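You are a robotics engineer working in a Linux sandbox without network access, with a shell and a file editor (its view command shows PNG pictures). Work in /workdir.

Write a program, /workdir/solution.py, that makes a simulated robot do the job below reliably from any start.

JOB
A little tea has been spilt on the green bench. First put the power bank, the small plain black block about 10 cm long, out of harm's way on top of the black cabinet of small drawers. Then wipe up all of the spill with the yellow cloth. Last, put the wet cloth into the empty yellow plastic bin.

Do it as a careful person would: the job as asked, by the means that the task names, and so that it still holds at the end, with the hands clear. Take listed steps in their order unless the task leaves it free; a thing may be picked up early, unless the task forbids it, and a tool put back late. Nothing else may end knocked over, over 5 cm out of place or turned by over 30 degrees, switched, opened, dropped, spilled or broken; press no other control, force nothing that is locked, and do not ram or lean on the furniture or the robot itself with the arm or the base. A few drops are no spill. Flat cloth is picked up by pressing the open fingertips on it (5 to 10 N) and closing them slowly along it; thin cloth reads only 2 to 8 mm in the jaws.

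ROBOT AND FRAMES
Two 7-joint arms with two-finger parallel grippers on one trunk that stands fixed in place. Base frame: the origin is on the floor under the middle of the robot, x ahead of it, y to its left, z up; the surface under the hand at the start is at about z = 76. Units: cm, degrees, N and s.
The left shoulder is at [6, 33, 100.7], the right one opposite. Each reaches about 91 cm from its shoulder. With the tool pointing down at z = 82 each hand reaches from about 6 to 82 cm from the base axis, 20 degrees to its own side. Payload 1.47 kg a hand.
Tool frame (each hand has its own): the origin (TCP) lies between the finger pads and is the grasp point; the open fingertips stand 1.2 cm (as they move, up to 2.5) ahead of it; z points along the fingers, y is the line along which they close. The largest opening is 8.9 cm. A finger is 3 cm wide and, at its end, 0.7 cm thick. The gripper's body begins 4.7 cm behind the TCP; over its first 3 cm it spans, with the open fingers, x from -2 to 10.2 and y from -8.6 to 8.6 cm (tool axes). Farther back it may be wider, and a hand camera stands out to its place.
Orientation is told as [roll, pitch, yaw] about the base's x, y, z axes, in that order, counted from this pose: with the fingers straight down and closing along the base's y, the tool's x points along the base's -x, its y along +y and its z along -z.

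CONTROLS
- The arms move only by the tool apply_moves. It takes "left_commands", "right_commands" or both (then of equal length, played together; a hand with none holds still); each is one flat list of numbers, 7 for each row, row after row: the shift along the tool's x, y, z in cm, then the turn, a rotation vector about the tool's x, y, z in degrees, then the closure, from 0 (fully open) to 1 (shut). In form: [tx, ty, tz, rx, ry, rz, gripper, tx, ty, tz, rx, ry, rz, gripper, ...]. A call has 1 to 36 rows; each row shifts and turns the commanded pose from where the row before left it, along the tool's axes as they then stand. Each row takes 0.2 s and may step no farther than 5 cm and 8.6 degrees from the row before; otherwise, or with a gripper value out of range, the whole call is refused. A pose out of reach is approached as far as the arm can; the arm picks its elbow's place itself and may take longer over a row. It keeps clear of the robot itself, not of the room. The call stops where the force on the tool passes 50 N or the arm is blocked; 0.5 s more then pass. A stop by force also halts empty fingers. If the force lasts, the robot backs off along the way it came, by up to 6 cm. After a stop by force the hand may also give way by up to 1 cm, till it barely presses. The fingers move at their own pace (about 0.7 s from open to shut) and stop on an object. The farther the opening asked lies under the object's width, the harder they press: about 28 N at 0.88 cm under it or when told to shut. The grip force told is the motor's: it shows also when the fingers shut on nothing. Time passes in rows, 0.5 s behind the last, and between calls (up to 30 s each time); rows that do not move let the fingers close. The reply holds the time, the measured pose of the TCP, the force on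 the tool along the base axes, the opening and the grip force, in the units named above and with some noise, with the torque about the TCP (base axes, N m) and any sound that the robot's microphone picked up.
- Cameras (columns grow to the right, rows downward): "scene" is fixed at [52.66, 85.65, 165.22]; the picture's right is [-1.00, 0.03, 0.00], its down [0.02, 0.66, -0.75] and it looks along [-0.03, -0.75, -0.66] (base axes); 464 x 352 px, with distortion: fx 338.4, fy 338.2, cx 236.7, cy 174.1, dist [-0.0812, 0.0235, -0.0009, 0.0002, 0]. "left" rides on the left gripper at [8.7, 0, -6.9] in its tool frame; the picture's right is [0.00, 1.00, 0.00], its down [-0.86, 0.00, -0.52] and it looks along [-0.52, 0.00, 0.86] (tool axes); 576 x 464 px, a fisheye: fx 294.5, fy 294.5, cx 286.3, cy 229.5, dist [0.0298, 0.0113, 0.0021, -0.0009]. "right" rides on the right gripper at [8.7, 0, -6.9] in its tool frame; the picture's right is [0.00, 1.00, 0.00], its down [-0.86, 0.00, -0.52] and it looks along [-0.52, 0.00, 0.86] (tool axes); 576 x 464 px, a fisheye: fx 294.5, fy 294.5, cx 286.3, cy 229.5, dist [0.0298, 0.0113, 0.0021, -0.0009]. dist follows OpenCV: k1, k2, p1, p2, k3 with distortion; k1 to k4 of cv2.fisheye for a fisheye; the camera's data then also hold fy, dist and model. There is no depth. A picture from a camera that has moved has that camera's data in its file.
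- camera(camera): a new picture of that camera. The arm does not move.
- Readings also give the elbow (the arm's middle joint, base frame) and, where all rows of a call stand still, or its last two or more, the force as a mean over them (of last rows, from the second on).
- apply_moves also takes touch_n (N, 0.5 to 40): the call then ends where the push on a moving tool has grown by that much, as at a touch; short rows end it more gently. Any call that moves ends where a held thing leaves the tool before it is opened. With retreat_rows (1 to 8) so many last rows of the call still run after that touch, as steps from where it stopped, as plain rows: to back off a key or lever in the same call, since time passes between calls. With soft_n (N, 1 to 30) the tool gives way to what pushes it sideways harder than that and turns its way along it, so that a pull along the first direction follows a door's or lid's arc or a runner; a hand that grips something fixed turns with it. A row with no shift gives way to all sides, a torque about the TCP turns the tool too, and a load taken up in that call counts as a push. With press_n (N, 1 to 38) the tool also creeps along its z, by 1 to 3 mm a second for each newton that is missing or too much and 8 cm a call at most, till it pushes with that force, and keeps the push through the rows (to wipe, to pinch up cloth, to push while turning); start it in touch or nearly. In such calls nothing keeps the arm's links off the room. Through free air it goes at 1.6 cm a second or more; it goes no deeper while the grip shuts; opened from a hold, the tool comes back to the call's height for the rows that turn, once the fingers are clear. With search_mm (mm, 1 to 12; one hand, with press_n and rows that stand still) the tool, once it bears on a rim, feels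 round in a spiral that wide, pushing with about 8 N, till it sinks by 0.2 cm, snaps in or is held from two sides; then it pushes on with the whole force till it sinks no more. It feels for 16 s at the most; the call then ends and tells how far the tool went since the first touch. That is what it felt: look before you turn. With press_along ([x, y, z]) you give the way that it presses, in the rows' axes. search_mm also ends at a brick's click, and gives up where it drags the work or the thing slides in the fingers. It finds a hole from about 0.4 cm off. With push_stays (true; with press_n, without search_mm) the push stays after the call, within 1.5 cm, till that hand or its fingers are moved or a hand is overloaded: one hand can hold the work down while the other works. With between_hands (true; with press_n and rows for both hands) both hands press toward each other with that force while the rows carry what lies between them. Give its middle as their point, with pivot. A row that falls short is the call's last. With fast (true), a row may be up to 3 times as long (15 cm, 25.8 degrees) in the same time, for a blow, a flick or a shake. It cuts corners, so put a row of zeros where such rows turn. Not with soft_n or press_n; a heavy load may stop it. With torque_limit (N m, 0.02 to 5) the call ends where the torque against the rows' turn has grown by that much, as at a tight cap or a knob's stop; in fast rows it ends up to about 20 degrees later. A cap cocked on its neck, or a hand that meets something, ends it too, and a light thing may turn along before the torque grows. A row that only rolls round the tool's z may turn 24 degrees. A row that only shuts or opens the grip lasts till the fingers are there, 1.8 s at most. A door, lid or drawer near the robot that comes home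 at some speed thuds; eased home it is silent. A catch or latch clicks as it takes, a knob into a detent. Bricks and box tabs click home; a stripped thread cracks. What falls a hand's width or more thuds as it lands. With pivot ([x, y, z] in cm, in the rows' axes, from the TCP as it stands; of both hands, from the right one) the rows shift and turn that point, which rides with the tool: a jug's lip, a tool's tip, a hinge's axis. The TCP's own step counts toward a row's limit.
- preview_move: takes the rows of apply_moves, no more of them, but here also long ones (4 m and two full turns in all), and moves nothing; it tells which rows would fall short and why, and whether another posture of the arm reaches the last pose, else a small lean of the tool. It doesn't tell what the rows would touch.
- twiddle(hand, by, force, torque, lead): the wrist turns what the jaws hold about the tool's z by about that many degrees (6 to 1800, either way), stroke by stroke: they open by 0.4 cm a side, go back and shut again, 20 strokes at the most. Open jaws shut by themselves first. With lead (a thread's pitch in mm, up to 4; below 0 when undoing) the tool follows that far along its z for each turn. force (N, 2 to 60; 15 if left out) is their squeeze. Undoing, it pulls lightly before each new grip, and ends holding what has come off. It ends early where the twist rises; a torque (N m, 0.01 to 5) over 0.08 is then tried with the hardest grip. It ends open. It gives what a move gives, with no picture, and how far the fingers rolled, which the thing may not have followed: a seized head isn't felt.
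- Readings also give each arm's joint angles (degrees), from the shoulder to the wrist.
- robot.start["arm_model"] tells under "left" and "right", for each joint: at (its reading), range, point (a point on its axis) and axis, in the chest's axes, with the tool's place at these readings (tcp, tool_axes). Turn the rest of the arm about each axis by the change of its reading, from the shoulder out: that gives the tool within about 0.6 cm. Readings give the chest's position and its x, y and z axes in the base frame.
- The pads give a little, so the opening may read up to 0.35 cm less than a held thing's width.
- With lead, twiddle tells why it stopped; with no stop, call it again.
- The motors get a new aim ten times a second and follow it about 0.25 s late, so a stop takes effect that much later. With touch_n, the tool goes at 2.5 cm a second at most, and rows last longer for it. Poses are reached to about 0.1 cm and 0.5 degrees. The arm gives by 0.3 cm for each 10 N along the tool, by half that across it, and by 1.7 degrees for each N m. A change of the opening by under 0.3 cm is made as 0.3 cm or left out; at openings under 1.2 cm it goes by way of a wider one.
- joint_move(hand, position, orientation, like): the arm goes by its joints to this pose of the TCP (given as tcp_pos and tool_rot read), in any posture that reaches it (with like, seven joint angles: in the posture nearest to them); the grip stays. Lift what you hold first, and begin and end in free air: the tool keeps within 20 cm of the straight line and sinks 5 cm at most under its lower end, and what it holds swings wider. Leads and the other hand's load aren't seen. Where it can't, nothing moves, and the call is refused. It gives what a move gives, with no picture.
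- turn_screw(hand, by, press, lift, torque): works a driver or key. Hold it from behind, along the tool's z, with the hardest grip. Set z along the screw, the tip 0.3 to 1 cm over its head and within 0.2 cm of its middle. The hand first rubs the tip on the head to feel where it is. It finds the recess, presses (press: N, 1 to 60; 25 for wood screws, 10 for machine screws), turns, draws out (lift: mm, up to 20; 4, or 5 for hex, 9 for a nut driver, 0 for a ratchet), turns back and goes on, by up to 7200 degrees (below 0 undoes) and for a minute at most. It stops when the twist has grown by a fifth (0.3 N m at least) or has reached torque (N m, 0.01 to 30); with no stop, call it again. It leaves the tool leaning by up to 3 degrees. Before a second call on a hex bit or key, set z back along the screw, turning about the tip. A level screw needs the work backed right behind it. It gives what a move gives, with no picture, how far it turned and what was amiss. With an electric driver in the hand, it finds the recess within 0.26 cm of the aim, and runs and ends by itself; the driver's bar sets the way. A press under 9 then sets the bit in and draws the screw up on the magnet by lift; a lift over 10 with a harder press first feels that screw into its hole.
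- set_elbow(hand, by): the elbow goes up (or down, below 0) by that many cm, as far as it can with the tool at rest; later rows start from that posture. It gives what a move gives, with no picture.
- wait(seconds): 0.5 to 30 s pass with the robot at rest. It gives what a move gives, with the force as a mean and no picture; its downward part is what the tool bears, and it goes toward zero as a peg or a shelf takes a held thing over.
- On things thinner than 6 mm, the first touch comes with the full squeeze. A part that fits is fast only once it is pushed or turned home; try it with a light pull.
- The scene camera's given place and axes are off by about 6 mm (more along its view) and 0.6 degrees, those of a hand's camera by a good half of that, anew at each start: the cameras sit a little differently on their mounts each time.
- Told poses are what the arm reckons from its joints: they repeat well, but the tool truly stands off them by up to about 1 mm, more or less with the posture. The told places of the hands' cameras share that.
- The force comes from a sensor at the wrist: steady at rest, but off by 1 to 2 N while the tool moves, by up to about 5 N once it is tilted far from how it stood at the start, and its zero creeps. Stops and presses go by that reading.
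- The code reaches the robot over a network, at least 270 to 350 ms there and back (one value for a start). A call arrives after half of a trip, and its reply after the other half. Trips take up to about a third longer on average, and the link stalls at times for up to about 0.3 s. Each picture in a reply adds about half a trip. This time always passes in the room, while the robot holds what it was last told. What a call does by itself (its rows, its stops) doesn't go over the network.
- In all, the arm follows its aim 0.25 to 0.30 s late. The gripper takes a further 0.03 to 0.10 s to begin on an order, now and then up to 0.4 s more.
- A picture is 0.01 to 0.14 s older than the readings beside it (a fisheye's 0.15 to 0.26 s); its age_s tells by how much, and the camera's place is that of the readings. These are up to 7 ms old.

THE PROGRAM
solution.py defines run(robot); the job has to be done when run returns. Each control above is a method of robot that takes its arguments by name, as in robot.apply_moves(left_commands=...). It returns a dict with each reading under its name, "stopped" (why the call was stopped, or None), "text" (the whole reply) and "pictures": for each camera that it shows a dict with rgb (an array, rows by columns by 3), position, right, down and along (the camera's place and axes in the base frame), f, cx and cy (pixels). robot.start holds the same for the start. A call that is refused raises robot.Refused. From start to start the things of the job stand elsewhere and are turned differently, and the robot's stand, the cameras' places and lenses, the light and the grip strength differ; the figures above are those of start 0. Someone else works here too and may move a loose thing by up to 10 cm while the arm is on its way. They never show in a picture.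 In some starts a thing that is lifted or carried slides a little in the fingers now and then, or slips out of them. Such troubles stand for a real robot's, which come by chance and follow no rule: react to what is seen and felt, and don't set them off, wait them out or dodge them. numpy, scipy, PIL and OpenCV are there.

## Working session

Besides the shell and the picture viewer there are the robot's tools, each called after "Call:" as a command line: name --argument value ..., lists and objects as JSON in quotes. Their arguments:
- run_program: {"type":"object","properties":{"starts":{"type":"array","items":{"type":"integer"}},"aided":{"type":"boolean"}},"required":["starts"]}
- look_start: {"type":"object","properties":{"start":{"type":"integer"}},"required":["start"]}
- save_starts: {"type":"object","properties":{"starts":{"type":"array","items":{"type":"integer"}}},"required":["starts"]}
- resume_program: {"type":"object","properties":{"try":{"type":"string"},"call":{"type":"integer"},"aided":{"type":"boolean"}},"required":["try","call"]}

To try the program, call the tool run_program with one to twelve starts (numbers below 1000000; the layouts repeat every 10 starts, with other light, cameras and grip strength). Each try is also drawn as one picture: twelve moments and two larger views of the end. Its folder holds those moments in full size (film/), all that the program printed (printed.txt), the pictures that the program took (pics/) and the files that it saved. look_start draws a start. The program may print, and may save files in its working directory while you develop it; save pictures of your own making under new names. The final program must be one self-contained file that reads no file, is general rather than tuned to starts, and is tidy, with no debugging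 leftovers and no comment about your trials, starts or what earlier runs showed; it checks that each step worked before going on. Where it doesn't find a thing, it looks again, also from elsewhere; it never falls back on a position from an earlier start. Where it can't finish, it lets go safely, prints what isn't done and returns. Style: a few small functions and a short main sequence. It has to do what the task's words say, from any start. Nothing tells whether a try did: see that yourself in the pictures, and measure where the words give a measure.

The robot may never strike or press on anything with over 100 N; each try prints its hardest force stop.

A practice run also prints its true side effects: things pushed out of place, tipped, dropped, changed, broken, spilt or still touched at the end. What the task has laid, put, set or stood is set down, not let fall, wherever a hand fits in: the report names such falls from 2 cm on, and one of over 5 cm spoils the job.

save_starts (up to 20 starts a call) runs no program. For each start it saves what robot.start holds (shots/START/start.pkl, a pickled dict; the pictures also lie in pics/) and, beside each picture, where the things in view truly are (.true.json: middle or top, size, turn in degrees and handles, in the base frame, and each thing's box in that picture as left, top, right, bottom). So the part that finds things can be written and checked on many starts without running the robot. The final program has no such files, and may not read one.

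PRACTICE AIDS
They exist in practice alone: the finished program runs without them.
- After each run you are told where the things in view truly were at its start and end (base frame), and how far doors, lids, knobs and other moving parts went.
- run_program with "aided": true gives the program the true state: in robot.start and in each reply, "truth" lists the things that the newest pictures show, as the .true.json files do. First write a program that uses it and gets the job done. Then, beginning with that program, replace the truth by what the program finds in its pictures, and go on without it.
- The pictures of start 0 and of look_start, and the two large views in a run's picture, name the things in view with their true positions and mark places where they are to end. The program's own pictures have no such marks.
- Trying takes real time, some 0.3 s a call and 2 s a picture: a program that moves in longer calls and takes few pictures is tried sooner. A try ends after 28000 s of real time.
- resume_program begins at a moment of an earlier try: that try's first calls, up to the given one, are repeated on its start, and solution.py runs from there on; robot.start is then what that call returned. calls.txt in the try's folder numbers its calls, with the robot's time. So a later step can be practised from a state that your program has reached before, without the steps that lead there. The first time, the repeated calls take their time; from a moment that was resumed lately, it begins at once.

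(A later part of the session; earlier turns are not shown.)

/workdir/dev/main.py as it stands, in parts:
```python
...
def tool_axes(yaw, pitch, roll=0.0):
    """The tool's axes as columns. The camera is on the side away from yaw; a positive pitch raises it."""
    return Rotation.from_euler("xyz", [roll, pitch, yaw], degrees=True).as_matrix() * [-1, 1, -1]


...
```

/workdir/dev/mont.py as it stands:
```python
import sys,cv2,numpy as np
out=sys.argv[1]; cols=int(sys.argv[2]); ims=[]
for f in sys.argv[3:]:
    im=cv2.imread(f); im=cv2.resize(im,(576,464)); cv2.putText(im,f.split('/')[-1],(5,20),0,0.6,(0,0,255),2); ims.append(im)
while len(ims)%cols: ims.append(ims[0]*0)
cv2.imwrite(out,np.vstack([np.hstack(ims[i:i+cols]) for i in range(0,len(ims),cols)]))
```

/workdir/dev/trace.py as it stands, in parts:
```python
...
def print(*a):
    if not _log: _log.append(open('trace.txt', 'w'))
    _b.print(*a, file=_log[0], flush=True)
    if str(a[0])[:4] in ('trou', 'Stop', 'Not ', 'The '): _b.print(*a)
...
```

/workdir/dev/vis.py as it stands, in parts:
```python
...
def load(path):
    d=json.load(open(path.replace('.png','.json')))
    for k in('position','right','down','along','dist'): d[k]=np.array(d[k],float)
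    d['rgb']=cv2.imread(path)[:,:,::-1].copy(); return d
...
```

Call:
run_program --starts '[1,3,5,7]' --aided true

```text
start 1: the program ran to its end; ended at 31 s after 11 calls; force stops 0; side effects: none; picture: runs/012_start1/film.png
truly, at the start (base frame, cm): power bank middle [48.5, 15.8, 77.1], turned -71.0 degrees; parts cabinet top top [83.5, -2.0, 106.0], turned -90.0 degrees; microfibre cloth middle [34.4, -2.3, 76.3], its own corners [[28.5, 4.0, 76.5], [28.4, -7.6, 76.5], [39.9, -8.5, 76.3], [40.1, 3.2, 76.3]], 100% lying open; parts bin middle [59.2, -15.8, 82.2], turned 170.0 degrees
truly, at the end (base frame, cm): power bank middle [48.5, 15.8, 77.1], turned -71.0 degrees; parts cabinet top top [83.5, -2.0, 106.0], turned -90.0 degrees; microfibre cloth middle [34.4, -2.3, 76.3], its own corners [[28.5, 4.0, 76.5], [28.4, -7.6, 76.5], [39.9, -8.5, 76.3], [40.1, 3.2, 76.3]], 100% lying open; parts bin middle [59.2, -15.8, 82.2], turned 170.0 degrees; top left parts cabinet drawer middle [83.0, 12.5, 100.8], slid to 0.0 (shut 0.0, open 12.5); top second parts cabinet drawer middle [83.0, 2.8, 100.8], slid to 0.0 (shut 0.0, open 12.5); second left parts cabinet drawer middle [83.0, 12.5, 93.5], slid to 0.0 (shut 0.0, open 12.5); second second parts cabinet drawer middle [83.0, 2.8, 93.5], slid to 0.0 (shut 0.0, open 12.5); top third parts cabinet drawer middle [83.0, -6.9, 100.8], slid to 0.0 (shut 0.0, open 12.5)
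truly, parts that move: top left parts cabinet drawer slides from 0 (shut) to 125 (open) mm: 0 at the start, 0 to 0 on the way, 0 at the end; top second parts cabinet drawer slides from 0 (shut) to 125 (open) mm: 0 at the start, 0 to 0 on the way, 0 at the end; second left parts cabinet drawer slides from 0 (shut) to 125 (open) mm: 0 at the start, 0 to 0 on the way, 0 at the end; second second parts cabinet drawer slides from 0 (shut) to 125 (open) mm: 0 at the start, 0 to 0 on the way, 0 at the end; top third parts cabinet drawer slides from 0 (shut) to 125 (open) mm: 0 at the start, 0 to 0 on the way, 0 at the end
trouble: there is no room to take the power bank
trouble: there is no room to take the power bank
trouble: there is no room to take the power bank
trouble: there is no room to take the power bank
trouble: there is no room to take the power bank
trouble: there is no room to take the power bank
trouble: there is no room to take the power bank
trouble: there is no room to take the power bank
Stopped: there is no room to take the power bank
Not done: put the power bank on the cabinet; wipe up the spill; put the cloth in the bin

start 3: the program ran to its end; ended at 151 s after 61 calls; force stops 0; side effects: pail tipped; power bank tipped; pail was pushed out of place; picture: runs/012_start3/film.png
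truly, at the start (base frame, cm): power bank middle [72.0, 15.5, 77.1], turned 7.0 degrees; parts cabinet top top [83.5, -7.0, 106.0], turned -90.0 degrees; microfibre cloth middle [34.4, -7.3, 76.3], its own corners [[28.5, -1.0, 76.5], [28.4, -12.6, 76.5], [39.9, -13.5, 76.3], [40.1, -1.8, 76.3]], 100% lying open; parts bin middle [53.5, -19.6, 82.2], turned -151.0 degrees
truly, at the end (base frame, cm): power bank middle [35.4, 38.3, 77.2], turned 119.0 degrees; parts cabinet top top [83.5, -7.0, 106.0], turned -90.0 degrees; microfibre cloth middle [34.4, -7.3, 76.3], its own corners [[28.5, -1.0, 76.5], [28.4, -12.6, 76.5], [39.9, -13.5, 76.3], [40.1, -1.8, 76.3]], 100% lying open; parts bin middle [53.5, -19.6, 82.2], turned -151.0 degrees; earphone jack middle [46.6, 25.0, 76.3], turned -90.0 degrees
truly, parts that move: top left parts cabinet drawer slides from 0 (shut) to 125 (open) mm: 0 at the start, 0 to 0 on the way, 0 at the end; top second parts cabinet drawer slides from 0 (shut) to 125 (open) mm: 0 at the start, 0 to 0 on the way, 0 at the end; second left parts cabinet drawer slides from 0 (shut) to 125 (open) mm: 0 at the start, 0 to 0 on the way, 0 at the end; third left parts cabinet drawer slides from 0 (shut) to 125 (open) mm: 0 at the start, 0 to 0 on the way, -0 at the end; bottom left parts cabinet drawer slides from 0 (shut) to 125 (open) mm: 0 at the start, 0 to 0 on the way, 0 at the end; third second parts cabinet drawer slides from 0 (shut) to 125 (open) mm: 0 at the start, 0 to 0 on the way, 0 at the end; second second parts cabinet drawer slides from 0 (shut) to 125 (open) mm: 0 at the start, 0 to 0 on the way, 0 at the end; bottom second parts cabinet drawer slides from 0 (shut) to 125 (open) mm: 0 at the start, 0 to 0 on the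 way, 0 at the end
trouble: the power bank slipped
trouble: the left hand did not get to [ 79.6  -2.  112.8 164.8  52. ]
trouble: there is no room to take the power bank
trouble: there is no room to take the power bank
trouble: there is no room to take the power bank
trouble: there is no room to take the power bank
trouble: there is no room to take the power bank
trouble: there is no room to take the power bank
Stopped: there is no room to take the power bank
Not done: put the power bank on the cabinet; wipe up the spill; put the cloth in the bin

start 5: the program ran to its end; ended at 1023 s after 344 calls; force stops 0; side effects: none; picture: runs/012_start5/film.png
truly, at the start (base frame, cm): power bank middle [43.7, 31.8, 77.1], turned 5.0 degrees; parts cabinet top top [88.5, 3.0, 106.0], turned -90.0 degrees; microfibre cloth middle [39.4, 2.7, 76.3], its own corners [[33.5, 9.0, 76.5], [33.4, -2.6, 76.5], [44.9, -3.5, 76.3], [45.1, 8.2, 76.3]], 100% lying open; parts bin middle [64.1, -10.3, 82.2], turned -85.0 degrees
truly, at the end (base frame, cm): power bank middle [88.7, 11.0, 107.1], turned -15.0 degrees; parts cabinet top top [88.5, 3.0, 106.0], turned -90.0 degrees; microfibre cloth middle [40.2, -2.8, 77.1], its own corners [[37.3, 3.4, 76.3], [42.0, -6.8, 76.3], [43.8, -7.2, 76.3], [43.6, 2.3, 76.3]], 49% lying open; parts bin middle [64.1, -10.3, 82.2], turned -85.0 degrees; tea bottle cap middle [48.3, 65.7, 93.3], turned -162.0 degrees; earphone jack middle [51.6, 35.1, 76.3], turned -93.0 degrees; used blue glove middle [41.7, 52.0, 81.3]; teal scrap pail middle [41.4, 52.4, 81.3], turned -90.0 degrees; earphone cord middle [41.1, 41.2, 76.1]
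truly, parts that move: top left parts cabinet drawer slides from 0 (shut) to 125 (open) mm: 0 at the start, 0 to 0 on the way, 0 at the end; top second parts cabinet drawer slides from 0 (shut) to 125 (open) mm: 0 at the start, 0 to 0 on the way, 0 at the end; third left parts cabinet drawer slides from 0 (shut) to 125 (open) mm: 0 at the start, 0 to 0 on the way, 0 at the end; bottom left parts cabinet drawer slides from 0 (shut) to 125 (open) mm: 0 at the start, 0 to 0 on the way, -0 at the end; second left parts cabinet drawer slides from 0 (shut) to 125 (open) mm: 0 at the start, 0 to 0 on the way, 0 at the end; third second parts cabinet drawer slides from 0 (shut) to 125 (open) mm: 0 at the start, 0 to 0 on the way, 0 at the end; bottom second parts cabinet drawer slides from 0 (shut) to 125 (open) mm: 0 at the start, 0 to 0 on the way, 0 at the end; second second parts cabinet drawer slides from 0 (shut) to 125 (open) mm: 0 at the start, 0 to 0 on the way, 0 at the end
trouble: the left hand did not get to [ 85.   12.3 112.8 165.3  52. ]
trouble: the bin is nowhere to be seen
trouble: the bin is nowhere to be seen
trouble: the bin is nowhere to be seen
trouble: the bin is nowhere to be seen
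trouble: the bin is nowhere to be seen
trouble: the bin is nowhere to be seen
trouble: the bin is nowhere to be seen
trouble: the bin is nowhere to be seen
Stopped: the bin is nowhere to be seen
Not done: put the cloth in the bin

start 7: the program ran to its end; ended at 249 s after 97 calls; force stops 0; side effects: none; picture: runs/012_start7/film.png
truly, at the start (base frame, cm): power bank middle [57.2, 9.9, 77.1], turned -154.0 degrees; parts cabinet top top [88.5, -7.0, 106.0], turned -90.0 degrees; microfibre cloth middle [39.4, -7.3, 76.3], its own corners [[33.5, -1.0, 76.5], [33.4, -12.6, 76.5], [44.9, -13.5, 76.3], [45.1, -1.8, 76.3]], 100% lying open; parts bin middle [59.5, -18.4, 82.2], turned 80.0 degrees
truly, at the end (base frame, cm): power bank middle [87.2, 5.4, 107.1], turned 164.0 degrees; parts cabinet top top [88.5, -7.0, 106.0], turned -90.0 degrees; microfibre cloth middle [58.9, -18.6, 77.4], its own corners [[54.6, -12.5, 77.0], [53.7, -23.0, 76.7], [64.7, -21.4, 76.8], [64.3, -15.9, 76.7]], 66% lying open; parts bin middle [59.5, -18.4, 82.3], turned 80.0 degrees; tea bottle cap middle [48.3, 55.7, 93.3], turned -162.0 degrees; used blue glove middle [41.7, 42.0, 81.3]; teal scrap pail middle [41.4, 42.4, 81.3], turned -90.0 degrees; tea bottle middle [48.3, 55.7, 85.0], turned -162.0 degrees; earphone cord middle [41.1, 31.2, 76.1]
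truly, parts that move: top left parts cabinet drawer slides from 0 (shut) to 125 (open) mm: 0 at the start, 0 to 0 on the way, 0 at the end; third left parts cabinet drawer slides from 0 (shut) to 125 (open) mm: 0 at the start, 0 to 0 on the way, 0 at the end; second left parts cabinet drawer slides from 0 (shut) to 125 (open) mm: 0 at the start, 0 to 0 on the way, 0 at the end; bottom left parts cabinet drawer slides from 0 (shut) to 125 (open) mm: 0 at the start, 0 to 0 on the way, 0 at the end; third second parts cabinet drawer slides from 0 (shut) to 125 (open) mm: 0 at the start, 0 to 0 on the way, 0 at the end; second second parts cabinet drawer slides from 0 (shut) to 125 (open) mm: 0 at the start, 0 to 0 on the way, 0 at the end; bottom second parts cabinet drawer slides from 0 (shut) to 125 (open) mm: 0 at the start, 0 to 0 on the way, 0 at the end; top second parts cabinet drawer slides from 0 (shut) to 125 (open) mm: 0 at the start, 0 to 0 on the way, 0 at the end
trouble: the power bank slipped
The job is done.
```

```bash
ls /workdir/runs
```

```text
002_start0
003_start0
004_start0
007_start0
008_start0
009_start0
010_start0
011_start0
012_start1
012_start3
012_start5
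012_start7
```

```bash
cd /workdir; ls runs/012_start3; head -30 runs/012_start1/trace.txt | cut -c1-170; echo ======; grep -v "find_bin" runs/012_start3/trace.txt | sed -n 10,85p | cut -c1-190
```

```text
calls.txt
film
film.png
pics
printed.txt
solution.py
trace.txt
1 t5 r n19  [36.0, -36.0, 120.04] [0.1, 0.1, -89.7] o 8.88 F [0.0, 0.1, -0.1] j [38, -33, -26, 103, -14, 106, -78]  
2 t13 l n36  [50.02, 17.98, 118.06] [0.0, 34.7, -180.0] o 8.88 F [1.4, 0.7, 1.4] j [0, -27, 18, 120, -3, 52, 20]  
3 camera left [('power bank', [48.5, 15.8, 77.1], -71.0), ('microfibre', [34.4, -2.3, 76.3], None), ('parts bin', [59.2, -15.8, 82.2], 170.0)]
   find_cabinet  -> Box(83.55 -1.66 89.4 )
   find_bin  -> None
   find_bank  -> Box(48.07 15.23 107.4 )
   find_spill  -> map(22.56 cm2 at [34.4 14.6])
   find_bin  -> Box(59.81 -15.63 81.4 )
   find_bank  -> Box(48.83 16.42 108.9 )
   find_cloth  -> Box(34.50 -1.80 90.0 [12.8 12.2  0. ])
   find_bin  -> Box(59.43 -15.51 81.1 )
   find_bank  -> Box(99.15 62.70 90.8 )
   find_cloth  -> None
   best ["reach the cabinet's top"] -> Pose(82.86 -1.52 108.82 164.4 52.0)
4 t19 l n4  [50.02, 17.98, 118.06] [0.0, 34.7, 180.0] o 7.8 F [1.4, 0.7, 1.3] j [0, -27, 18, 120, -3, 52, 20]  
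trouble: there is no room to take the power bank
   best ["reach the cabinet's top"] -> Pose(82.86 -1.52 108.82 164.4 52.0)
5 t20 l n4  [50.02, 17.98, 118.06] [0.0, 34.7, 180.0] o 7.8 F [1.3, 0.5, 1.2] j [0, -27, 18, 120, -3, 52, 20]  
trouble: there is no room to take the power bank
   best ["reach the cabinet's top"] -> Pose(82.86 -1.52 108.82 164.4 52.0)
6 t22 l n4  [50.02, 17.98, 118.06] [0.0, 34.7, 180.0] o 7.8 F [1.3, 0.7, 1.3] j [0, -27, 18, 120, -3, 52, 20]  
trouble: there is no room to take the power bank
   best ["reach the cabinet's top"] -> Pose(82.86 -1.52 108.82 164.4 52.0)
7 t24 l n4  [50.02, 17.98, 118.06] [0.0, 34.7, 180.0] o 7.8 F [1.2, 0.7, 1.4] j [0, -27, 18, 120, -3, 52, 20]  
trouble: there is no room to take the power bank
   best ["reach the cabinet's top"] -> Pose(82.86 -1.52 108.82 164.4 52.0)
8 t26 l n4  [50.02, 17.98, 118.06] [0.0, 34.7, 180.0] o 7.8 F [1.2, 0.6, 1.4] j [0, -27, 18, 120, -3, 52, 20]  
trouble: there is no room to take the power bank
   best ["reach the cabinet's top"] -> Pose(82.86 -1.52 108.82 164.4 52.0)
9 t27 l n4  [50.02, 17.98, 118.06] [0.0, 34.7, 180.0] o 7.8 F [1.4, 0.5, 1.3] j [0, -27, 18, 120, -3, 52, 20]  
======
   find_bank  -> Box(72.09 15.24 180.8 )
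   find_cloth  -> None
   best ["reach the cabinet's top"] -> Pose(82.49 -2.75 108.82 164.8 52.0)
4 t19 l n4  [50.02, 17.93, 118.03] [-0.1, 35.0, 179.8] o 7.8 F [-0.3, 0.7, -0.1] j [0, -27, 18, 120, -3, 52, 20]  
   best ['take the power bank'] -> Pose(69.92 15.21 79.27 180.8 15.0)
5 t23 l n15  [69.96, 15.26, 87.22] [0.3, 15.1, -178.9] o 7.8 F [-0.5, 0.4, -0.2] j [2, 34, 17, 91, -20, 42, 30]  
6 camera left [('power bank', [72.0, 15.5, 77.1], 7.0), ('microfibre', [34.4, -7.3, 76.3], None), ('parts bin', [53.5, -19.6, 82.2], -151.0)]
   find_bank  -> Box(72.42 15.28 185.5 )
   best ['take the power bank'] -> Pose(70.26 15.07 79.27 185.5 15.0)
7 t26 l n4  [70.25, 15.09, 82.78] [-0.3, 14.7, -174.6] o 7.8 F [-0.3, 0.4, 0.0] j [5, 38, 14, 90, -23, 39, 37]  
8 t29 l n10 {'touch_n': 6} [70.26, 15.09, 79.3] [0.1, 15.3, -174.5] o 7.8 F [-0.3, 0.6, 0.3] j [6, 41, 12, 91, -24, 34, 38]  
9 camera left [('power bank', [72.0, 15.5, 77.1], 7.0), ('microfibre', [34.4, -7.3, 76.3], None), ('parts bin', [53.5, -19.6, 82.2], -151.0)]
   find_bank  -> Box(72.49 15.21 185.5 )
10 t33 l n7  [70.26, 15.05, 79.35] [0.0, 15.5, -174.5] o 4.99 F [-2.7, 1.3, 2.9] j [6, 41, 12, 91, -24, 34, 39]  
11 t35 l n4  [70.25, 15.08, 79.35] [0.1, 15.5, -174.5] o 4.99 F [-1.7, 0.1, 2.3] j [6, 41, 12, 92, -24, 34, 39]  
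   best ['lay the power bank down'] -> Pose(67.85 22.37 79.35 170.2 15.5)
12 t38 l n6  [70.27, 15.08, 84.28] [0.0, 15.3, -174.4] o 4.99 F [-0.5, 0.6, -1.6] j [5, 37, 14, 91, -22, 40, 36]  
13 t39 l n5  [67.88, 22.38, 84.36] [-0.2, 15.6, 170.0] o 4.99 F [-0.5, 0.4, -1.6] j [-9, 30, 20, 104, -18, 32, 12]  
14 t41 l n4  [67.8, 22.4, 80.84] [0.1, 15.1, 170.6] o 4.99 F [-0.4, 0.3, -1.6] j [-7, 34, 18, 104, -20, 29, 13]  
15 t44 l n12 {'touch_n': 5} [67.88, 22.3, 79.36] [-0.2, 15.6, 170.0] o 4.99 F [-1.0, 1.0, -0.4] j [-6, 35, 17, 104, -21, 26, 14] the force on the tool changed by as much 
16 t47 l n7  [67.85, 22.4, 79.36] [-0.2, 15.6, 170.0] o 7.75 F [-0.3, 0.6, 0.0] j [-6, 35, 17, 105, -21, 26, 14]  
17 t48 l n5  [67.9, 22.38, 87.37] [0.4, 15.6, 170.2] o 7.75 F [-0.4, 0.6, -0.4] j [-9, 27, 21, 103, -15, 36, 9]  
18 t50 l n4  [67.9, 22.38, 87.35] [0.4, 15.6, 170.2] o 7.75 F [-0.4, 0.5, -0.2] j [-9, 27, 21, 103, -15, 36, 9]  
   best ['take the power bank'] -> Pose(69.49 22.08 78.82 170.2 52.0)
19 t53 l n9  [69.49, 22.14, 86.79] [-0.2, 51.9, 169.9] o 7.75 F [-0.9, 1.1, -0.4] j [25, 30, -22, 124, -21, -28, 25]  
20 camera left [('power bank', [69.6, 22.0, 77.1], -10.0), ('microfibre', [34.4, -7.3, 76.3], None), ('parts bin', [53.5, -19.6, 82.2], -151.0)]
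   find_bank  -> Box(69.60 21.81 169.7 )
   best ['take the power bank'] -> Pose(69.10 21.90 78.82 169.7 52.0)
21 t56 l n4  [69.07, 21.82, 82.34] [-0.2, 52.0, 169.9] o 7.75 F [-0.9, 1.1, -0.5] j [28, 38, -25, 124, -18, -34, 26]  
22 t59 l n10 {'touch_n': 6} [69.12, 21.96, 78.83] [-0.2, 51.9, 169.4] o 7.75 F [-1.0, 1.1, -0.6] j [27, 44, -24, 121, -17, -38, 26]  
23 camera left [('power bank', [69.6, 22.0, 77.1], -10.0), ('microfibre', [34.4, -7.3, 76.3], None), ('parts bin', [53.5, -19.6, 82.2], -151.0)]
   find_bank  -> None
24 t63 l n7  [69.16, 21.9, 78.87] [0.2, 52.2, 169.8] o 4.99 F [-1.1, 0.8, 0.1] j [27, 44, -24, 121, -16, -38, 26]  
25 t64 l n4  [69.16, 21.9, 78.87] [0.2, 52.2, 169.8] o 4.99 F [-1.7, 1.0, 0.8] j [27, 44, -24, 121, -16, -38, 26]  
26 t66 l n6  [69.19, 21.96, 83.84] [0.2, 52.1, 169.8] o 4.99 F [-0.8, 0.9, -2.1] j [27, 35, -23, 124, -20, -32, 26]  
27 t70 l n12  [62.49, 21.94, 112.81] [0.0, 52.1, 165.0] o 0.0 F [-0.8, 1.2, -0.6] j [-102, 25, 117, 124, -49, 19, 31] the held thing left the tool; the comman ['heard: thud']
trouble: the power bank slipped
28 t72 l n3  [62.49, 21.89, 112.83] [-0.1, 52.1, 164.9] o 0.0 F [-0.8, 0.9, -0.5] j [-102, 25, 117, 124, -49, 19, 31]  
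29 t74 l n7  [62.5, 21.89, 112.84] [-0.1, 52.1, 164.9] o 3.05 F [-0.9, 0.9, -0.5] j [-102, 25, 117, 124, -49, 19, 31]  
30 t77 l n6 {'touch_n': 10} [62.49, 21.92, 115.81] [-0.1, 52.1, 164.9] o 3.05 F [-0.8, 0.7, -0.6] j [-101, 27, 119, 120, -48, 25, 29]  
   best ["reach the cabinet's top"] -> Pose(82.49 -2.75 108.82 164.8 52.0)
31 t79 l n4  [62.49, 21.92, 115.8] [-0.1, 52.1, 164.9] o 7.8 F [-0.8, 1.0, -0.5] j [-101, 27, 119, 120, -48, 25, 29]  
   best ['take the power bank'] -> Pose(69.10 21.90 78.82 169.7 52.0)
32 t83 l n12  [69.08, 21.82, 86.85] [0.1, 51.8, 169.5] o 7.8 F [-0.9, 1.2, -0.3] j [27, 30, -25, 125, -24, -28, 29]  
33 camera left [('power bank', [62.6, 21.7, 77.1], -9.0), ('microfibre', [34.4, -7.3, 76.3], None), ('parts bin', [53.5, -19.6, 82.2], -151.0)]
   find_bank  -> None
34 t88 l n15  [49.91, 18.01, 117.92] [0.0, 35.1, -179.7] o 7.8 F [-0.8, 1.0, -0.2] j [72, -32, -33, 117, -43, 65, 49]  
35 camera left [('power bank', [62.6, 21.7, 77.1], -9.0), ('microfibre', [34.4, -7.3, 76.3], None), ('parts bin', [53.5, -19.6, 82.2], -151.0)]
   find_bank  -> Box(62.90 21.50 -8.7 )
   best ['take the power bank'] -> Pose(62.39 21.58 78.82 171.3 52.0)
   best ['take the power bank'] -> Pose(62.39 21.58 78.82 171.3 52.0)
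36 t94 l n14  [62.42, 21.45, 86.79] [0.2, 52.2, 171.1] o 7.8 F [-0.9, 1.1, -0.3] j [2, 16, 8, 120, -165, 9, 164]  
37 camera left [('power bank', [62.6, 21.7, 77.1], -9.0), ('microfibre', [34.4, -7.3, 76.3], None), ('parts bin', [53.5, -19.6, 82.2], -151.0)]
   find_bank  -> Box(62.60 21.46 170.5 )
   best ['take the power bank'] -> Pose(62.10 21.55 78.82 170.5 52.0)
38 t97 l n4  [62.15, 21.59, 82.33] [0.1, 52.0, 170.8] o 7.8 F [-0.9, 1.2, -0.5] j [-6, 22, 17, 122, -165, 16, 161]  
39 t100 l n10 {'touch_n': 6} [62.0, 21.57, 78.85] [0.1, 52.0, 170.8] o 7.8 F [-1.0, 1.2, -0.3] j [-20, 29, 30, 123, -162, 22, 150]  
40 camera left [('power bank', [62.6, 21.7, 77.1], -9.0), ('microfibre', [34.4, -7.3, 76.3], None), ('parts bin', [53.5, -19.6, 82.2], -151.0)]
   find_bank  -> Box(62.56 21.47 -7.9 )
41 t104 l n7  [62.02, 21.58, 78.9] [-0.5, 51.9, 170.4] o 4.99 F [-0.8, 0.9, -0.4] j [-19, 29, 29, 123, -161, 22, 150]  
42 t106 l n4  [62.03, 21.59, 78.9] [-0.5, 51.9, 170.4] o 4.99 F [-0.9, 1.3, -0.6] j [-19, 29, 29, 123, -161, 22, 150]  
43 t108 l n6  [62.01, 21.53, 83.82] [0.2, 52.1, 170.4] o 4.99 F [-0.9, 1.1, -1.9] j [-24, 23, 34, 123, -157, 16, 147]  
44 t112 l n12  [62.12, 21.58, 112.88] [0.3, 51.8, 165.2] o 4.99 F [-0.9, 0.8, -2.2] j [43, 6, -40, 90, -158, -34, 157]  
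45 t114 l n12  [72.06, 8.16, 112.74] [-0.2, 52.1, 164.7] o 4.99 F [-1.3, 1.3, -2.2] j [32, 52, -56, 25, -130, -59, 174]  ['left hand out of reach, approached as far as the arm can: row 6 (ro
trouble: the left hand did not get to [ 79.6  -2.  112.8 164.8  52. ]
46 t116 l n3  [72.05, 8.15, 112.79] [-0.2, 52.2, 164.7] o 4.99 F [-1.0, 1.3, -2.1] j [32, 52, -56, 25, -130, -59, 174]  
47 t119 l n36 {'touch_n': 5} [72.03, 8.13, 109.09] [-0.3, 52.3, 164.6] o 4.99 F [-1.7, 1.1, 0.3] j [46, 45, -60, 54, -126, -46, 160] the force on the tool changed by as much 
48 t122 l n7  [72.04, 8.15, 109.05] [0.1, 51.9, 164.9] o 7.97 F [-1.1, 1.2, -0.3] j [45, 45, -60, 53, -126, -47, 161]  ['heard: thud, thud']
49 t125 l n6 {'touch_n': 10} [71.95, 8.13, 112.06] [0.1, 51.9, 164.9] o 7.97 F [-1.1, 1.1, -0.5] j [39, 49, -62, 37, -124, -56, 167]  
   best ["reach the cabinet's top"] -> Pose(82.49 -2.75 108.82 164.8 52.0)
50 t127 l n4  [71.96, 8.14, 112.05] [0.1, 51.9, 164.9] o 7.97 F [-0.9, 1.1, -0.5] j [39, 49, -62, 37, -124, -56, 167]  
   best ['take the power bank'] -> Pose(62.10 21.55 78.82 170.5 52.0)
51 t132 l n18  [62.22, 21.56, 86.82] [-0.3, 52.2, 170.3] o 7.97 F [-1.0, 1.1, -0.4] j [-19, 18, 29, 121, -156, 11, 149]  
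52 camera left [('power bank', [35.4, 38.3, 77.2], 119.0), ('microfibre', [34.4, -7.3, 76.3], None), ('parts bin', [53.5, -19.6, 82.2], -151.0)]
   find_bank  -> None
53 t137 l n14  [50.01, 18.04, 118.04] [0.1, 35.2, 179.8] o 7.97 F [-0.6, 0.9, -0.3] j [24, -25, 0, 120, -16, 53, 30]  
```

View /workdir/runs/012_start3/film.png

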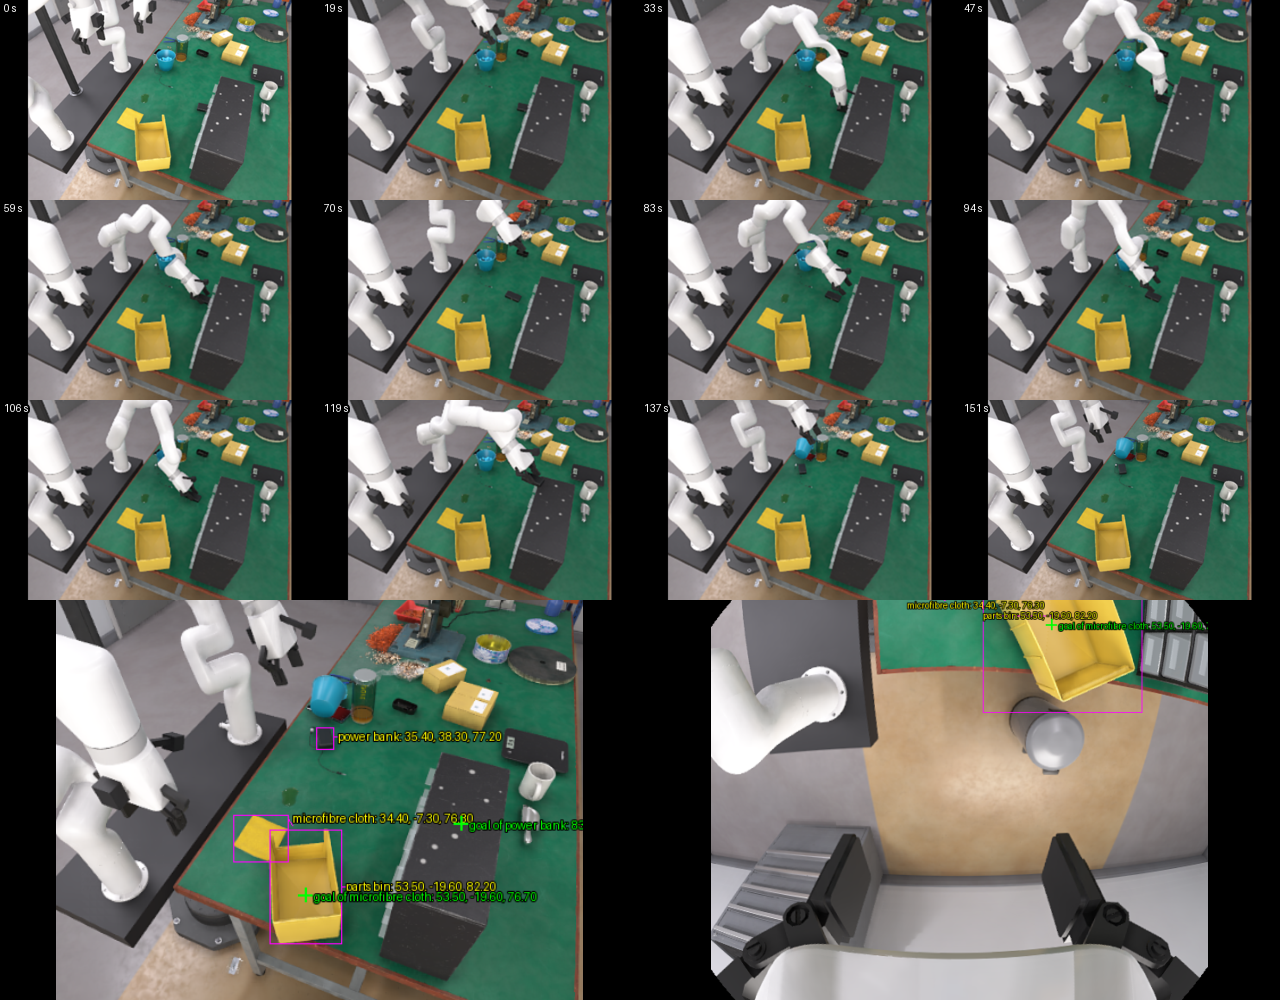

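```bash
cd /workdir && for f in runs/011_start0/printed.txt runs/012_start5/trace.txt runs/012_start7/trace.txt; do echo == $f; grep -E "^[0-9]+ t[0-9]+ l|^trouble" $f | grep -E " 5[12]\.[0-9], |trouble" | sed -E 's/F \[[^]]*\] //; s/\{[^}]*\}//' | cut -c1-150 | awk 'NR%1==0' | grep -v " n[47] " | head -32; done; python3 -c "
import pickle; s=pickle.load(open('shots/0/start.pkl','rb')); import json; print(json.dumps(s['arm_model']['left'],default=lambda a:a.tolist()))"
```

```text
== runs/011_start0/printed.txt
19 t55 l n12  [61.5, 33.98, 86.86] [0.7, 51.9, -178.1] o 7.77 j [-23, 20, 26, 144, 12, -36, -15]  
22 t60 l n9  [61.3, 33.58, 78.79] [0.3, 52.1, -179.6] o 7.77 j [-20, 37, 22, 140, 8, -49, -17]  
26 t68 l n6  [61.28, 33.64, 83.84] [0.2, 52.2, -179.6] o 2.29 j [-22, 26, 24, 144, 10, -41, -15] the held thing left the tool; the comman 
27 t72 l n12  [61.25, 33.65, 112.8] [-0.1, 52.2, 165.6] o 0.0 j [-47, 4, 36, 95, -148, -37, 135]  
trouble: the power bank slipped
28 t74 l n3  [61.25, 33.65, 112.8] [-0.1, 52.2, 165.6] o 0.0 j [-47, 4, 36, 95, -148, -37, 135]  
30 t79 l n6  [61.24, 33.64, 115.75] [-0.1, 52.2, 165.6] o 2.99 j [-44, 5, 34, 88, -153, -41, 142]  
32 t85 l n12  [61.13, 33.5, 86.91] [-0.3, 51.8, 179.5] o 7.77 j [-27, 20, 30, 145, 12, -36, -17]  
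35 t90 l n9  [61.26, 33.49, 78.91] [0.1, 51.8, 179.3] o 7.77 j [-23, 37, 25, 140, 9, -48, -20]  
39 t97 l n6  [61.23, 33.46, 83.85] [0.0, 51.7, 179.3] o 1.61 j [-25, 27, 27, 144, 10, -41, -18] the held thing left the tool; the comman 
40 t101 l n12  [61.17, 33.48, 112.82] [0.3, 52.2, 165.9] o 0.0 j [-106, 44, 114, 126, -59, 28, 23]  
trouble: the power bank slipped
41 t103 l n3  [61.17, 33.47, 112.81] [0.3, 52.2, 165.9] o 0.0 j [-106, 44, 114, 126, -59, 28, 23]  
43 t108 l n6  [61.21, 33.47, 115.85] [-0.4, 52.1, 165.3] o 2.99 j [-105, 45, 117, 122, -56, 33, 21]  
45 t114 l n12  [61.13, 33.5, 86.81] [0.1, 51.9, 179.5] o 7.83 j [-32, 22, 36, 145, 15, -37, -21]  
48 t120 l n9  [61.39, 33.14, 78.8] [0.0, 52.0, 179.9] o 7.83 j [-26, 39, 30, 140, 13, -49, -24]  
52 t127 l n6  [61.41, 33.1, 83.82] [-0.2, 52.0, 179.9] o 4.99 j [-27, 28, 32, 143, 15, -42, -22]  
53 t130 l n12  [61.33, 33.14, 112.93] [0.5, 52.0, 165.7] o 0.79 j [-108, 40, 114, 126, -52, 25, 19] the held thing left the tool; the comman ['heard: 
trouble: the power bank slipped
54 t132 l n3  [61.34, 33.18, 112.93] [0.5, 52.0, 165.8] o 0.0 j [-108, 40, 114, 126, -52, 25, 19]  
56 t137 l n6  [61.35, 33.14, 115.88] [-0.2, 52.0, 165.7] o 2.99 j [-108, 41, 118, 123, -50, 30, 18]  
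58 t143 l n12  [61.39, 33.08, 86.82] [-0.1, 52.0, 179.8] o 7.77 j [-33, 23, 39, 144, 19, -37, -25]  
61 t149 l n10  [60.64, 33.01, 78.79] [0.3, 51.9, 173.0] o 7.77 j [-36, 40, 35, 142, 2, -46, -28]  
65 t156 l n6  [60.61, 33.05, 83.83] [0.2, 51.9, 173.0] o 4.99 j [-39, 29, 39, 145, 3, -39, -23]  
66 t159 l n12  [60.46, 32.98, 112.86] [-0.4, 52.0, 165.6] o 4.99 j [-113, 37, 118, 128, -48, 23, 17]  
67 t163 l n14  [78.87, 4.17, 112.9] [-0.1, 52.1, 165.5] o 4.99 j [-8, 38, 47, 70, -58, 36, 39]  
69 t166 l n6  [81.83, 3.47, 111.31] [-0.2, 52.1, 165.5] o 4.99 j [-2, 46, 45, 60, -58, 37, 36]  
70 t169 l n16  [81.82, 3.48, 108.83] [0.1, 52.1, 165.7] o 4.99 j [-3, 45, 43, 64, -60, 34, 38] the force on the tool changed by as much 
== runs/012_start5/trace.txt
19 t55 l n12  [61.51, 28.1, 86.78] [-0.4, 52.0, 174.5] o 7.84 j [9, 19, -4, 144, -2, -35, 2]  
22 t61 l n9  [61.25, 28.3, 78.87] [-0.1, 51.7, 175.3] o 7.84 j [8, 34, -4, 140, -1, -47, 3]  
26 t68 l n6  [61.25, 28.35, 83.83] [0.0, 51.7, 175.3] o 5.01 j [8, 24, -4, 144, -1, -40, 2]  
27 t72 l n12  [61.15, 28.32, 112.86] [-0.4, 51.9, 165.0] o 5.01 j [-1, 2, -3, 95, -153, -35, 145]  
28 t75 l n12  [75.14, 18.8, 112.89] [0.2, 52.1, 165.4] o 5.01 j [15, 49, -31, 24, -143, -57, 166]  ['left hand out of reach, approached as far as the 
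trouble: the left hand did not get to [ 85.   12.3 112.8 165.3  52. ]
29 t76 l n3  [75.16, 18.83, 112.92] [0.3, 52.2, 165.5] o 5.01 j [15, 49, -31, 24, -143, -57, 166]  
30 t80 l n36  [75.18, 18.81, 108.81] [0.2, 52.3, 165.3] o 5.01 j [23, 38, -33, 54, -139, -42, 153] the force on the tool changed by as much 
32 t85 l n6  [75.11, 18.86, 111.71] [0.1, 52.4, 165.3] o 8.01 j [21, 42, -36, 42, -138, -50, 158]  
34 t91 l n13  [61.19, 28.36, 86.95] [0.0, 51.9, 175.1] o 7.67 j [-42, 18, 44, 125, -157, 11, 145]  
52 t132 l n12  [63.48, 32.04, 86.82] [0.1, 52.0, 179.2] o 7.81 j [-27, 24, 34, 139, 19, -35, -25]  
55 t138 l n9  [63.09, 32.24, 78.81] [0.1, 51.9, -180.0] o 7.81 j [-23, 40, 30, 136, 15, -47, -25]  
59 t145 l n6  [63.13, 32.27, 83.78] [0.2, 51.9, -179.5] o 5.01 j [-24, 30, 31, 139, 19, -40, -24]  
60 t148 l n12  [63.03, 32.27, 112.91] [0.0, 51.9, 165.2] o 5.01 j [-107, 33, 112, 124, -43, 21, 13]  
61 t152 l n12  [84.97, 12.24, 112.8] [0.1, 52.0, 165.2] o 5.01 j [-11, 47, 49, 57, -51, 37, 22]  
63 t155 l n6  [87.86, 11.49, 111.32] [-0.2, 52.5, 165.4] o 5.01 j [-3, 56, 46, 43, -52, 39, 18]  
64 t158 l n16  [87.89, 11.48, 108.88] [0.1, 51.9, 165.2] o 5.01 j [-4, 56, 45, 47, -52, 36, 20] the force on the tool changed by as much 
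trouble: the bin is nowhere to be seen
trouble: the bin is nowhere to be seen
trouble: the bin is nowhere to be seen
trouble: the bin is nowhere to be seen
trouble: the bin is nowhere to be seen
trouble: the bin is nowhere to be seen
trouble: the bin is nowhere to be seen
trouble: the bin is nowhere to be seen
== runs/012_start7/trace.txt
trouble: the power bank slipped
33 t88 l n12  [57.54, 10.22, 86.82] [0.2, 52.0, 156.1] o 7.8 j [47, 22, -28, 142, -15, -36, 18]  
36 t94 l n9  [57.53, 10.03, 78.87] [-0.3, 52.0, 157.5] o 7.8 j [46, 38, -25, 138, -8, -47, 20]  
40 t101 l n6  [57.49, 10.09, 83.86] [0.0, 51.5, 157.8] o 5.01 j [47, 27, -26, 141, -9, -39, 18]  
41 t105 l n12  [57.38, 10.21, 112.8] [0.0, 52.2, 164.3] o 5.01 j [130, 37, -114, 125, 61, 27, -33]  
42 t108 l n11  [83.5, 6.67, 112.81] [0.5, 52.1, 165.3] o 5.01 j [49, 53, -61, 56, 60, 40, -20]  
44 t112 l n6  [86.31, 5.85, 111.36] [-0.3, 51.9, 164.2] o 5.01 j [38, 61, -59, 39, 59, 44, -14]  
45 t114 l n16  [86.27, 5.88, 109.98] [-0.3, 51.8, 164.2] o 5.01 j [40, 60, -58, 43, 60, 42, -16] the force on the tool changed by as much 
48 t120 l n6  [83.48, 6.72, 112.83] [-0.1, 51.9, 164.4] o 7.72 j [48, 52, -59, 55, 58, 40, -20]  
{"at": [80.79, -36.34, -30.5, 99.11, -18.94, 112.15, -131.98], "range": [[-175.0, 175.0], [-116.0, 118.0], [-175.0, 175.0], [-3.0, 181.0], [-175.0, 175.0], [-95.0, 178.0], [-175.0, 175.0]], "point": [[6.0, 33.0, 0.0], [6.0, 33.0, 0.0], [3.22, 50.14, 23.6], [6.43, 46.97, 26.28], [27.68, 27.11, 45.97], [27.68, 27.11, 45.97], [32.75, 21.46, 36.27]], "axis": [[0.0, 0.0, -1.0], [0.9871, 0.1601, 0.0], [0.0949, -0.5849, -0.8055], [0.785, 0.5415, -0.3008], [-0.6195, 0.6888, -0.3766], [0.7436, 0.6687, 0.0], [0.0003, -0.0003, 1.0]], "slides": [false, false, false, false, false, false, false], "tcp": [32.75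, 21.47, 21.29], "tool_axes": [[-1.0, 0.0003, 0.0003], [0.0003, 1.0, 0.0003], [-0.0003, 0.0003, -1.0]]}
```

```bash
cd /workdir/dev && cat > fk.py <<'EOF'
import pickle,numpy as np
from scipy.spatial.transform import Rotation as R
import main as M
m=pickle.load(open('/workdir/shots/0/start.pkl','rb'))['arm_model']['left']
def fk(q):
    T=np.eye(4); pts=[]
    for a,p,ax,v in zip(m['at'],m['point'],m['axis'],q):
        r=R.from_rotvec(np.radians(v-a)*np.array(ax)).as_matrix(); A=np.eye(4); A[:3,:3]=r; A[:3,3]=p-r@p; pts.append(T[:3,:3]@p+T[:3,3]+[0,0,100.7]); T=T@A
    return T[:3,:3]@m['tcp']+T[:3,3]+[0,0,100.7], T[:3,:3]@np.array(m['tool_axes']).T, pts
from scipy.optimize import least_squares
def ik(pose,like):
    def f(q):
        p,A,_=fk(q); return np.r_[(p-pose[:3])*100,R.from_matrix(A@M.tool_axes(pose.yaw,pose.pitch).T).as_rotvec(degrees=True)*100,(q-like)*.1]
    return least_squares(f,like).x
def like(p):
    b=np.degrees(np.arctan2(p.y-33,p.x-6)); return np.array([-b,0,0,128,0,0,p.yaw-180-b])
def path(q0,q1):
    print(np.int32(q0),'->',np.int32(q1))
    for t in np.linspace(0,1,7):
        p,A,pts=fk(q0+(q1-q0)*t); print('   ',np.round(p,1),np.round(R.from_matrix(A*[-1,1,-1]).as_euler('xyz',degrees=True)),'wrist',np.round(pts[4]))
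if __name__=='__main__':
    P=M.Pose
    for a,b in ((P(61,28,86,175,52),P(61,28,113,175,52)),(P(69,22,86,170,52),P(62,22,113,170,52)),(P(57,10,86,180,52),P(57,10,113,165,52))):
        path(ik(a,like(a)),ik(b,like(b)))
    b=P(63,32,90,180,52); path(np.array([-107,33,112,124,-43,21,13.]),ik(b,like(b)))
    b=P(57,10,90,157,52); path(np.array([130, 37, -114, 125, 61, 27, -33.]),ik(b,like(b)))
    b=P(62,21,90,170,52); path(np.array([72, -32, -33, 117, -43, 65, 49.]),ik(b,like(b)))
EOF
python3 fk.py; grep -E "^(4[3-8]) " ../runs/012_start7/trace.txt | cut -c1-200;  grep -E "^(3[4-9]|40) " ../runs/012_start7/trace.txt | grep camera
```

```text
[  5  20   0 145   0 -37   0] -> [  4 -16   0 132   0  11   0]
    [61. 28. 86.] [  0.  52. 175.] wrist [37. 30. 95.]
    [62.5 27.8 90.1] [  0.  52. 175.] wrist [38. 30. 99.]
    [63.5 27.7 94.4] [  0.  52. 175.] wrist [ 39.  30. 104.]
    [63.8 27.7 99. ] [  0.  52. 175.] wrist [ 40.  30. 108.]
    [ 63.5  27.7 103.6] [  0.  52. 175.] wrist [ 40.  30. 113.]
    [ 62.6  27.8 108.4] [  0.  52. 175.] wrist [ 39.  30. 118.]
    [ 61.  28. 113.] [  0.  52. 175.] wrist [ 37.  30. 122.]
[  9  29   0 126   0 -28   0] -> [  9 -12   1 128  -2  11   3]
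    [69. 22. 86.] [ -0.  52. 170.] wrist [45. 26. 95.]
    [69.2 21.7 90.8] [  0.  52. 170.] wrist [ 45.  26. 100.]
    [68.8 21.4 95.5] [  1.  52. 170.] wrist [ 45.  26. 105.]
    [ 67.9  21.4 100.2] [  1.  52. 170.] wrist [ 44.  26. 109.]
    [ 66.4  21.4 104.7] [  1.  52. 170.] wrist [ 43.  26. 114.]
    [ 64.4  21.6 109. ] [  0.  52. 170.] wrist [ 41.  26. 118.]
    [ 62.  22. 113.] [  0.  52. 170.] wrist [ 38.  27. 122.]
[ 59  27 -16 133  57 -32 -16] -> [ 11 -14  11 129 -19  14  25]
    [57. 10. 86.] [   0.   52. -180.] wrist [33.  8. 95.]
    [58.4  6.3 89.5] [  14.   49. -175.] wrist [ 35.   9. 100.]
    [59.1  4.  94.3] [  21.   47. -175.] wrist [ 36.  11. 104.]
    [59.1  3.2 99.5] [  24.   47. -177.] wrist [ 37.  13. 109.]
    [ 58.6   4.  104.6] [ 21.  48. 178.] wrist [ 37.  15. 114.]
    [ 57.8   6.3 109. ] [ 13.  50. 172.] wrist [ 37.  17. 119.]
    [ 57.  10. 113.] [  0.  52. 165.] wrist [ 35.  19. 123.]
[-107   33  112  124  -43   21   13] -> [  3  14  -1 142   2 -29  -1]
    [ 63.3  32.9 113. ] [ -1.  52. 165.] wrist [ 41.  41. 122.]
    [ 64.5  28.1 103.4] [ 11.  46. 171.] wrist [ 43.  38. 115.]
    [64.2 25.2 95.3] [ 16.  41. 174.] wrist [ 44.  35. 108.]
    [63.4 24.6 89.5] [ 15.  39. 176.] wrist [ 43.  33. 103.]
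    [62.9 26.  86.6] [ 11.  40. 178.] wrist [ 42.  32. 100.]
    [62.9 28.7 86.8] [  6.  45. 179.] wrist [40. 32. 99.]
    [63. 32. 90.] [   0.   52. -180.] wrist [39. 32. 99.]
[ 130   37 -114  125   61   27  -33] -> [ 26  13  -1 144   3 -29  -1]
    [ 57.6  10.6 112.3] [  0.  51. 165.] wrist [ 34.  13. 123.]
    [ 60.5  15.8 101.8] [-11.  43. 163.] wrist [ 38.  14. 114.]
    [61.1 19.3 93.5] [-16.  38. 162.] wrist [ 40.  16. 107.]
    [60.4 20.  87.7] [-16.  35. 161.] wrist [ 39.  18. 102.]
    [59.4 18.1 85.1] [-13.  37. 159.] wrist [ 38.  19. 100.]
    [58.4 14.4 86. ] [ -7.  43. 158.] wrist [36. 19. 99.]
    [57. 10. 90.] [  0.  52. 157.] wrist [35. 19. 99.]
[ 72 -32 -33 117 -43  65  49] -> [ 16  14  -2 141   5 -28  -2]
    [ 50.2  17.7 118.7] [   0.   36. -180.] wrist [ 32.  23. 136.]
    [ 51.5  12.3 115.3] [  0.  38. 171.] wrist [ 33.  20. 131.]
    [ 53.7   9.  110.7] [  1.  39. 165.] wrist [ 35.  18. 126.]
    [ 56.3   8.1 105.5] [  3.  41. 163.] wrist [ 37.  18. 119.]
    [ 59.1   9.9 100.1] [  4.  45. 164.] wrist [ 39.  20. 112.]
    [61.3 14.3 94.9] [  4.  48. 167.] wrist [ 39.  22. 106.]
    [62. 21. 90.] [  0.  52. 170.] wrist [38. 25. 99.]
43 camera left [('power bank', [84.4, 6.2, 110.1], 165.0), ('microfibre', [39.4, -7.3, 76.3], None), ('parts bin', [59.5, -18.4, 82.2], 80.0)]
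44 t112 l n6 {'touch_n': 5} [86.31, 5.85, 111.36] [-0.3, 51.9, 164.2] o 5.01 F [0.1, 0.6, -1.4] j [38, 61, -59, 39, 59, 44, -14]  
45 t114 l n16 {'touch_n': 5} [86.27, 5.88, 109.98] [-0.3, 51.8, 164.2] o 5.01 F [-0.6, 0.5, -1.3] j [40, 60, -58, 43, 60, 42, -16] the force on the tool changed by as much 
46 t118 l n7  [86.27, 5.9, 110.03] [-0.1, 52.0, 164.3] o 7.72 F [-0.2, 0.6, -0.3] j [40, 60, -58, 43, 60, 41, -16]  
47 camera left [('power bank', [87.2, 5.4, 107.1], 164.0), ('microfibre', [39.4, -7.3, 76.3], None), ('parts bin', [59.5, -18.4, 82.2], 80.0)]
48 t120 l n6  [83.48, 6.72, 112.83] [-0.1, 51.9, 164.4] o 7.72 F [0.0, 0.7, -0.2] j [48, 52, -59, 55, 58, 40, -20]  
34 camera left [('power bank', [58.6, 9.7, 77.1], 157.0), ('microfibre', [39.4, -7.3, 76.3], None), ('parts bin', [59.5, -18.4, 82.2], 80.0)]
37 camera left [('power bank', [58.6, 9.7, 77.1], 157.0), ('microfibre', [39.4, -7.3, 76.3], None), ('parts bin', [59.5, -18.4, 82.2], 80.0)]
```

```bash
cd /workdir && grep -n -A22 "reach into the bin" runs/012_start5/trace.txt | head -34 | cut -c1-130; ls runs/012_start5/pics/*_right.png | sed -n 2,16p | xargs -n1 basename | tr '\n' ' '; python3 dev/mont.py /tmp/m.png 3 $(ls runs/012_start5/pics/*_right.png | sed -n 5,10p)
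```

```text
162:   best ['reach into the bin'] -> Pose(62.75 -9.63 80.20 -173.9 0.0)
163-114 t285 r n20  [62.78, -9.67, 97.2] [-0.1, 0.1, -174.0] o 0.87 F [-0.5, 0.0, 0.1] j [19, 28, 3, 77, -1, 73, 17]  
164-115 camera right [('power bank', [88.7, 11.0, 107.1], -15.0), ('microfibre', [63.0, -9.6, 94.6], None), ('parts bin', [64.1, -
165-116 camera right [('power bank', [88.7, 11.0, 107.1], -15.0), ('microfibre', [63.0, -9.6, 94.6], None), ('parts bin', [64.1, -
166-   find_bin  -> None
167-   find_bin  -> None
168-117 t290 r n11  [50.03, -17.91, 118.02] [-0.1, 34.7, 180.0] o 0.87 F [-0.5, 0.1, 0.3] j [18, -25, 4, 119, -13, 54, 28]  
169-118 camera right [('power bank', [88.7, 11.0, 107.1], -15.0), ('microfibre', [51.7, -17.9, 116.0], None), ('parts bin', [64.1,
170-   find_bin  -> None
171-   find_bin  -> None
172-119 t293 r n7  [36.01, -13.95, 117.95] [0.3, 20.3, -179.9] o 0.87 F [-0.3, 0.0, 0.2] j [24, -34, 10, 118, -5, 79, 34]  
173-120 camera right [('power bank', [88.7, 11.0, 107.1], -15.0), ('microfibre', [37.1, -14.0, 115.6], None), ('parts bin', [64.1,
174-   find_bin  -> None
175-   find_bin  -> None
176-121 t298 r n10  [52.04, -0.05, 118.02] [0.1, 34.7, -179.9] o 0.87 F [-0.2, -0.2, 0.3] j [20, -2, 22, 95, -25, 61, 50]  
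177-122 camera right [('power bank', [88.7, 11.0, 107.1], -15.0), ('microfibre', [53.6, -0.1, 116.0], None), ('parts bin', [64.1, 
178-   find_bin  -> None
179-   find_bin  -> None
180-123 t302 r n14  [53.86, -34.04, 117.92] [-0.1, 35.4, 179.9] o 0.87 F [-0.3, 0.1, 0.4] j [13, -25, -12, 120, -7, 49, 4]  
181-124 camera right [('power bank', [88.7, 11.0, 107.1], -15.0), ('microfibre', [55.5, -34.1, 115.9], None), ('parts bin', [64.1,
182-   find_bin  -> None
183-   find_bin  -> None
184-125 t308 r n19  [40.08, -20.03, 118.1] [0.1, 9.9, 90.0] o 0.87 F [-0.1, -0.1, 0.2] j [0, -15, 21, 96, -3, 102, 109]  
--
219:   best ['reach into the bin'] -> Pose(62.75 -9.63 80.20 -173.9 0.0)
220-147 t383 r n27  [62.67, -9.68, 97.2] [0.1, 0.1, -173.9] o 0.84 F [-0.1, -0.4, -0.1] j [22, 28, 0, 77, 0, 73, 16]  
221-148 camera right [('power bank', [88.7, 11.0, 107.1], -15.0), ('microfibre', [63.4, -9.6, 96.3], None), ('parts bin', [64.1, -
222-149 camera right [('power bank', [88.7, 11.0, 107.1], -15.0), ('microfibre', [63.4, -9.6, 96.3], None), ('parts bin', [64.1, -
223-   find_bin  -> None
224-   find_bin  -> None
225-150 t388 r n11  [50.0, -17.96, 117.98] [-0.3, 34.9, 179.6] o 0.84 F [-0.1, -0.2, 0.1] j [24, -25, 0, 119, -17, 54, 30]  
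226-151 camera right [('power bank', [88.7, 11.0, 107.1], -15.0), ('microfibre', [51.1, -18.0, 117.6], None), ('parts bin', [64.1,
227-   find_bin  -> None
228-   find_bin  -> None
098_right.png 142_right.png 144_right.png 147_right.png 148_right.png 150_right.png 152_right.png 154_right.png 157_right.png 159_right.png 161_right.png 171_right.png 173_right.png 185_right.png 186_right.png 
```

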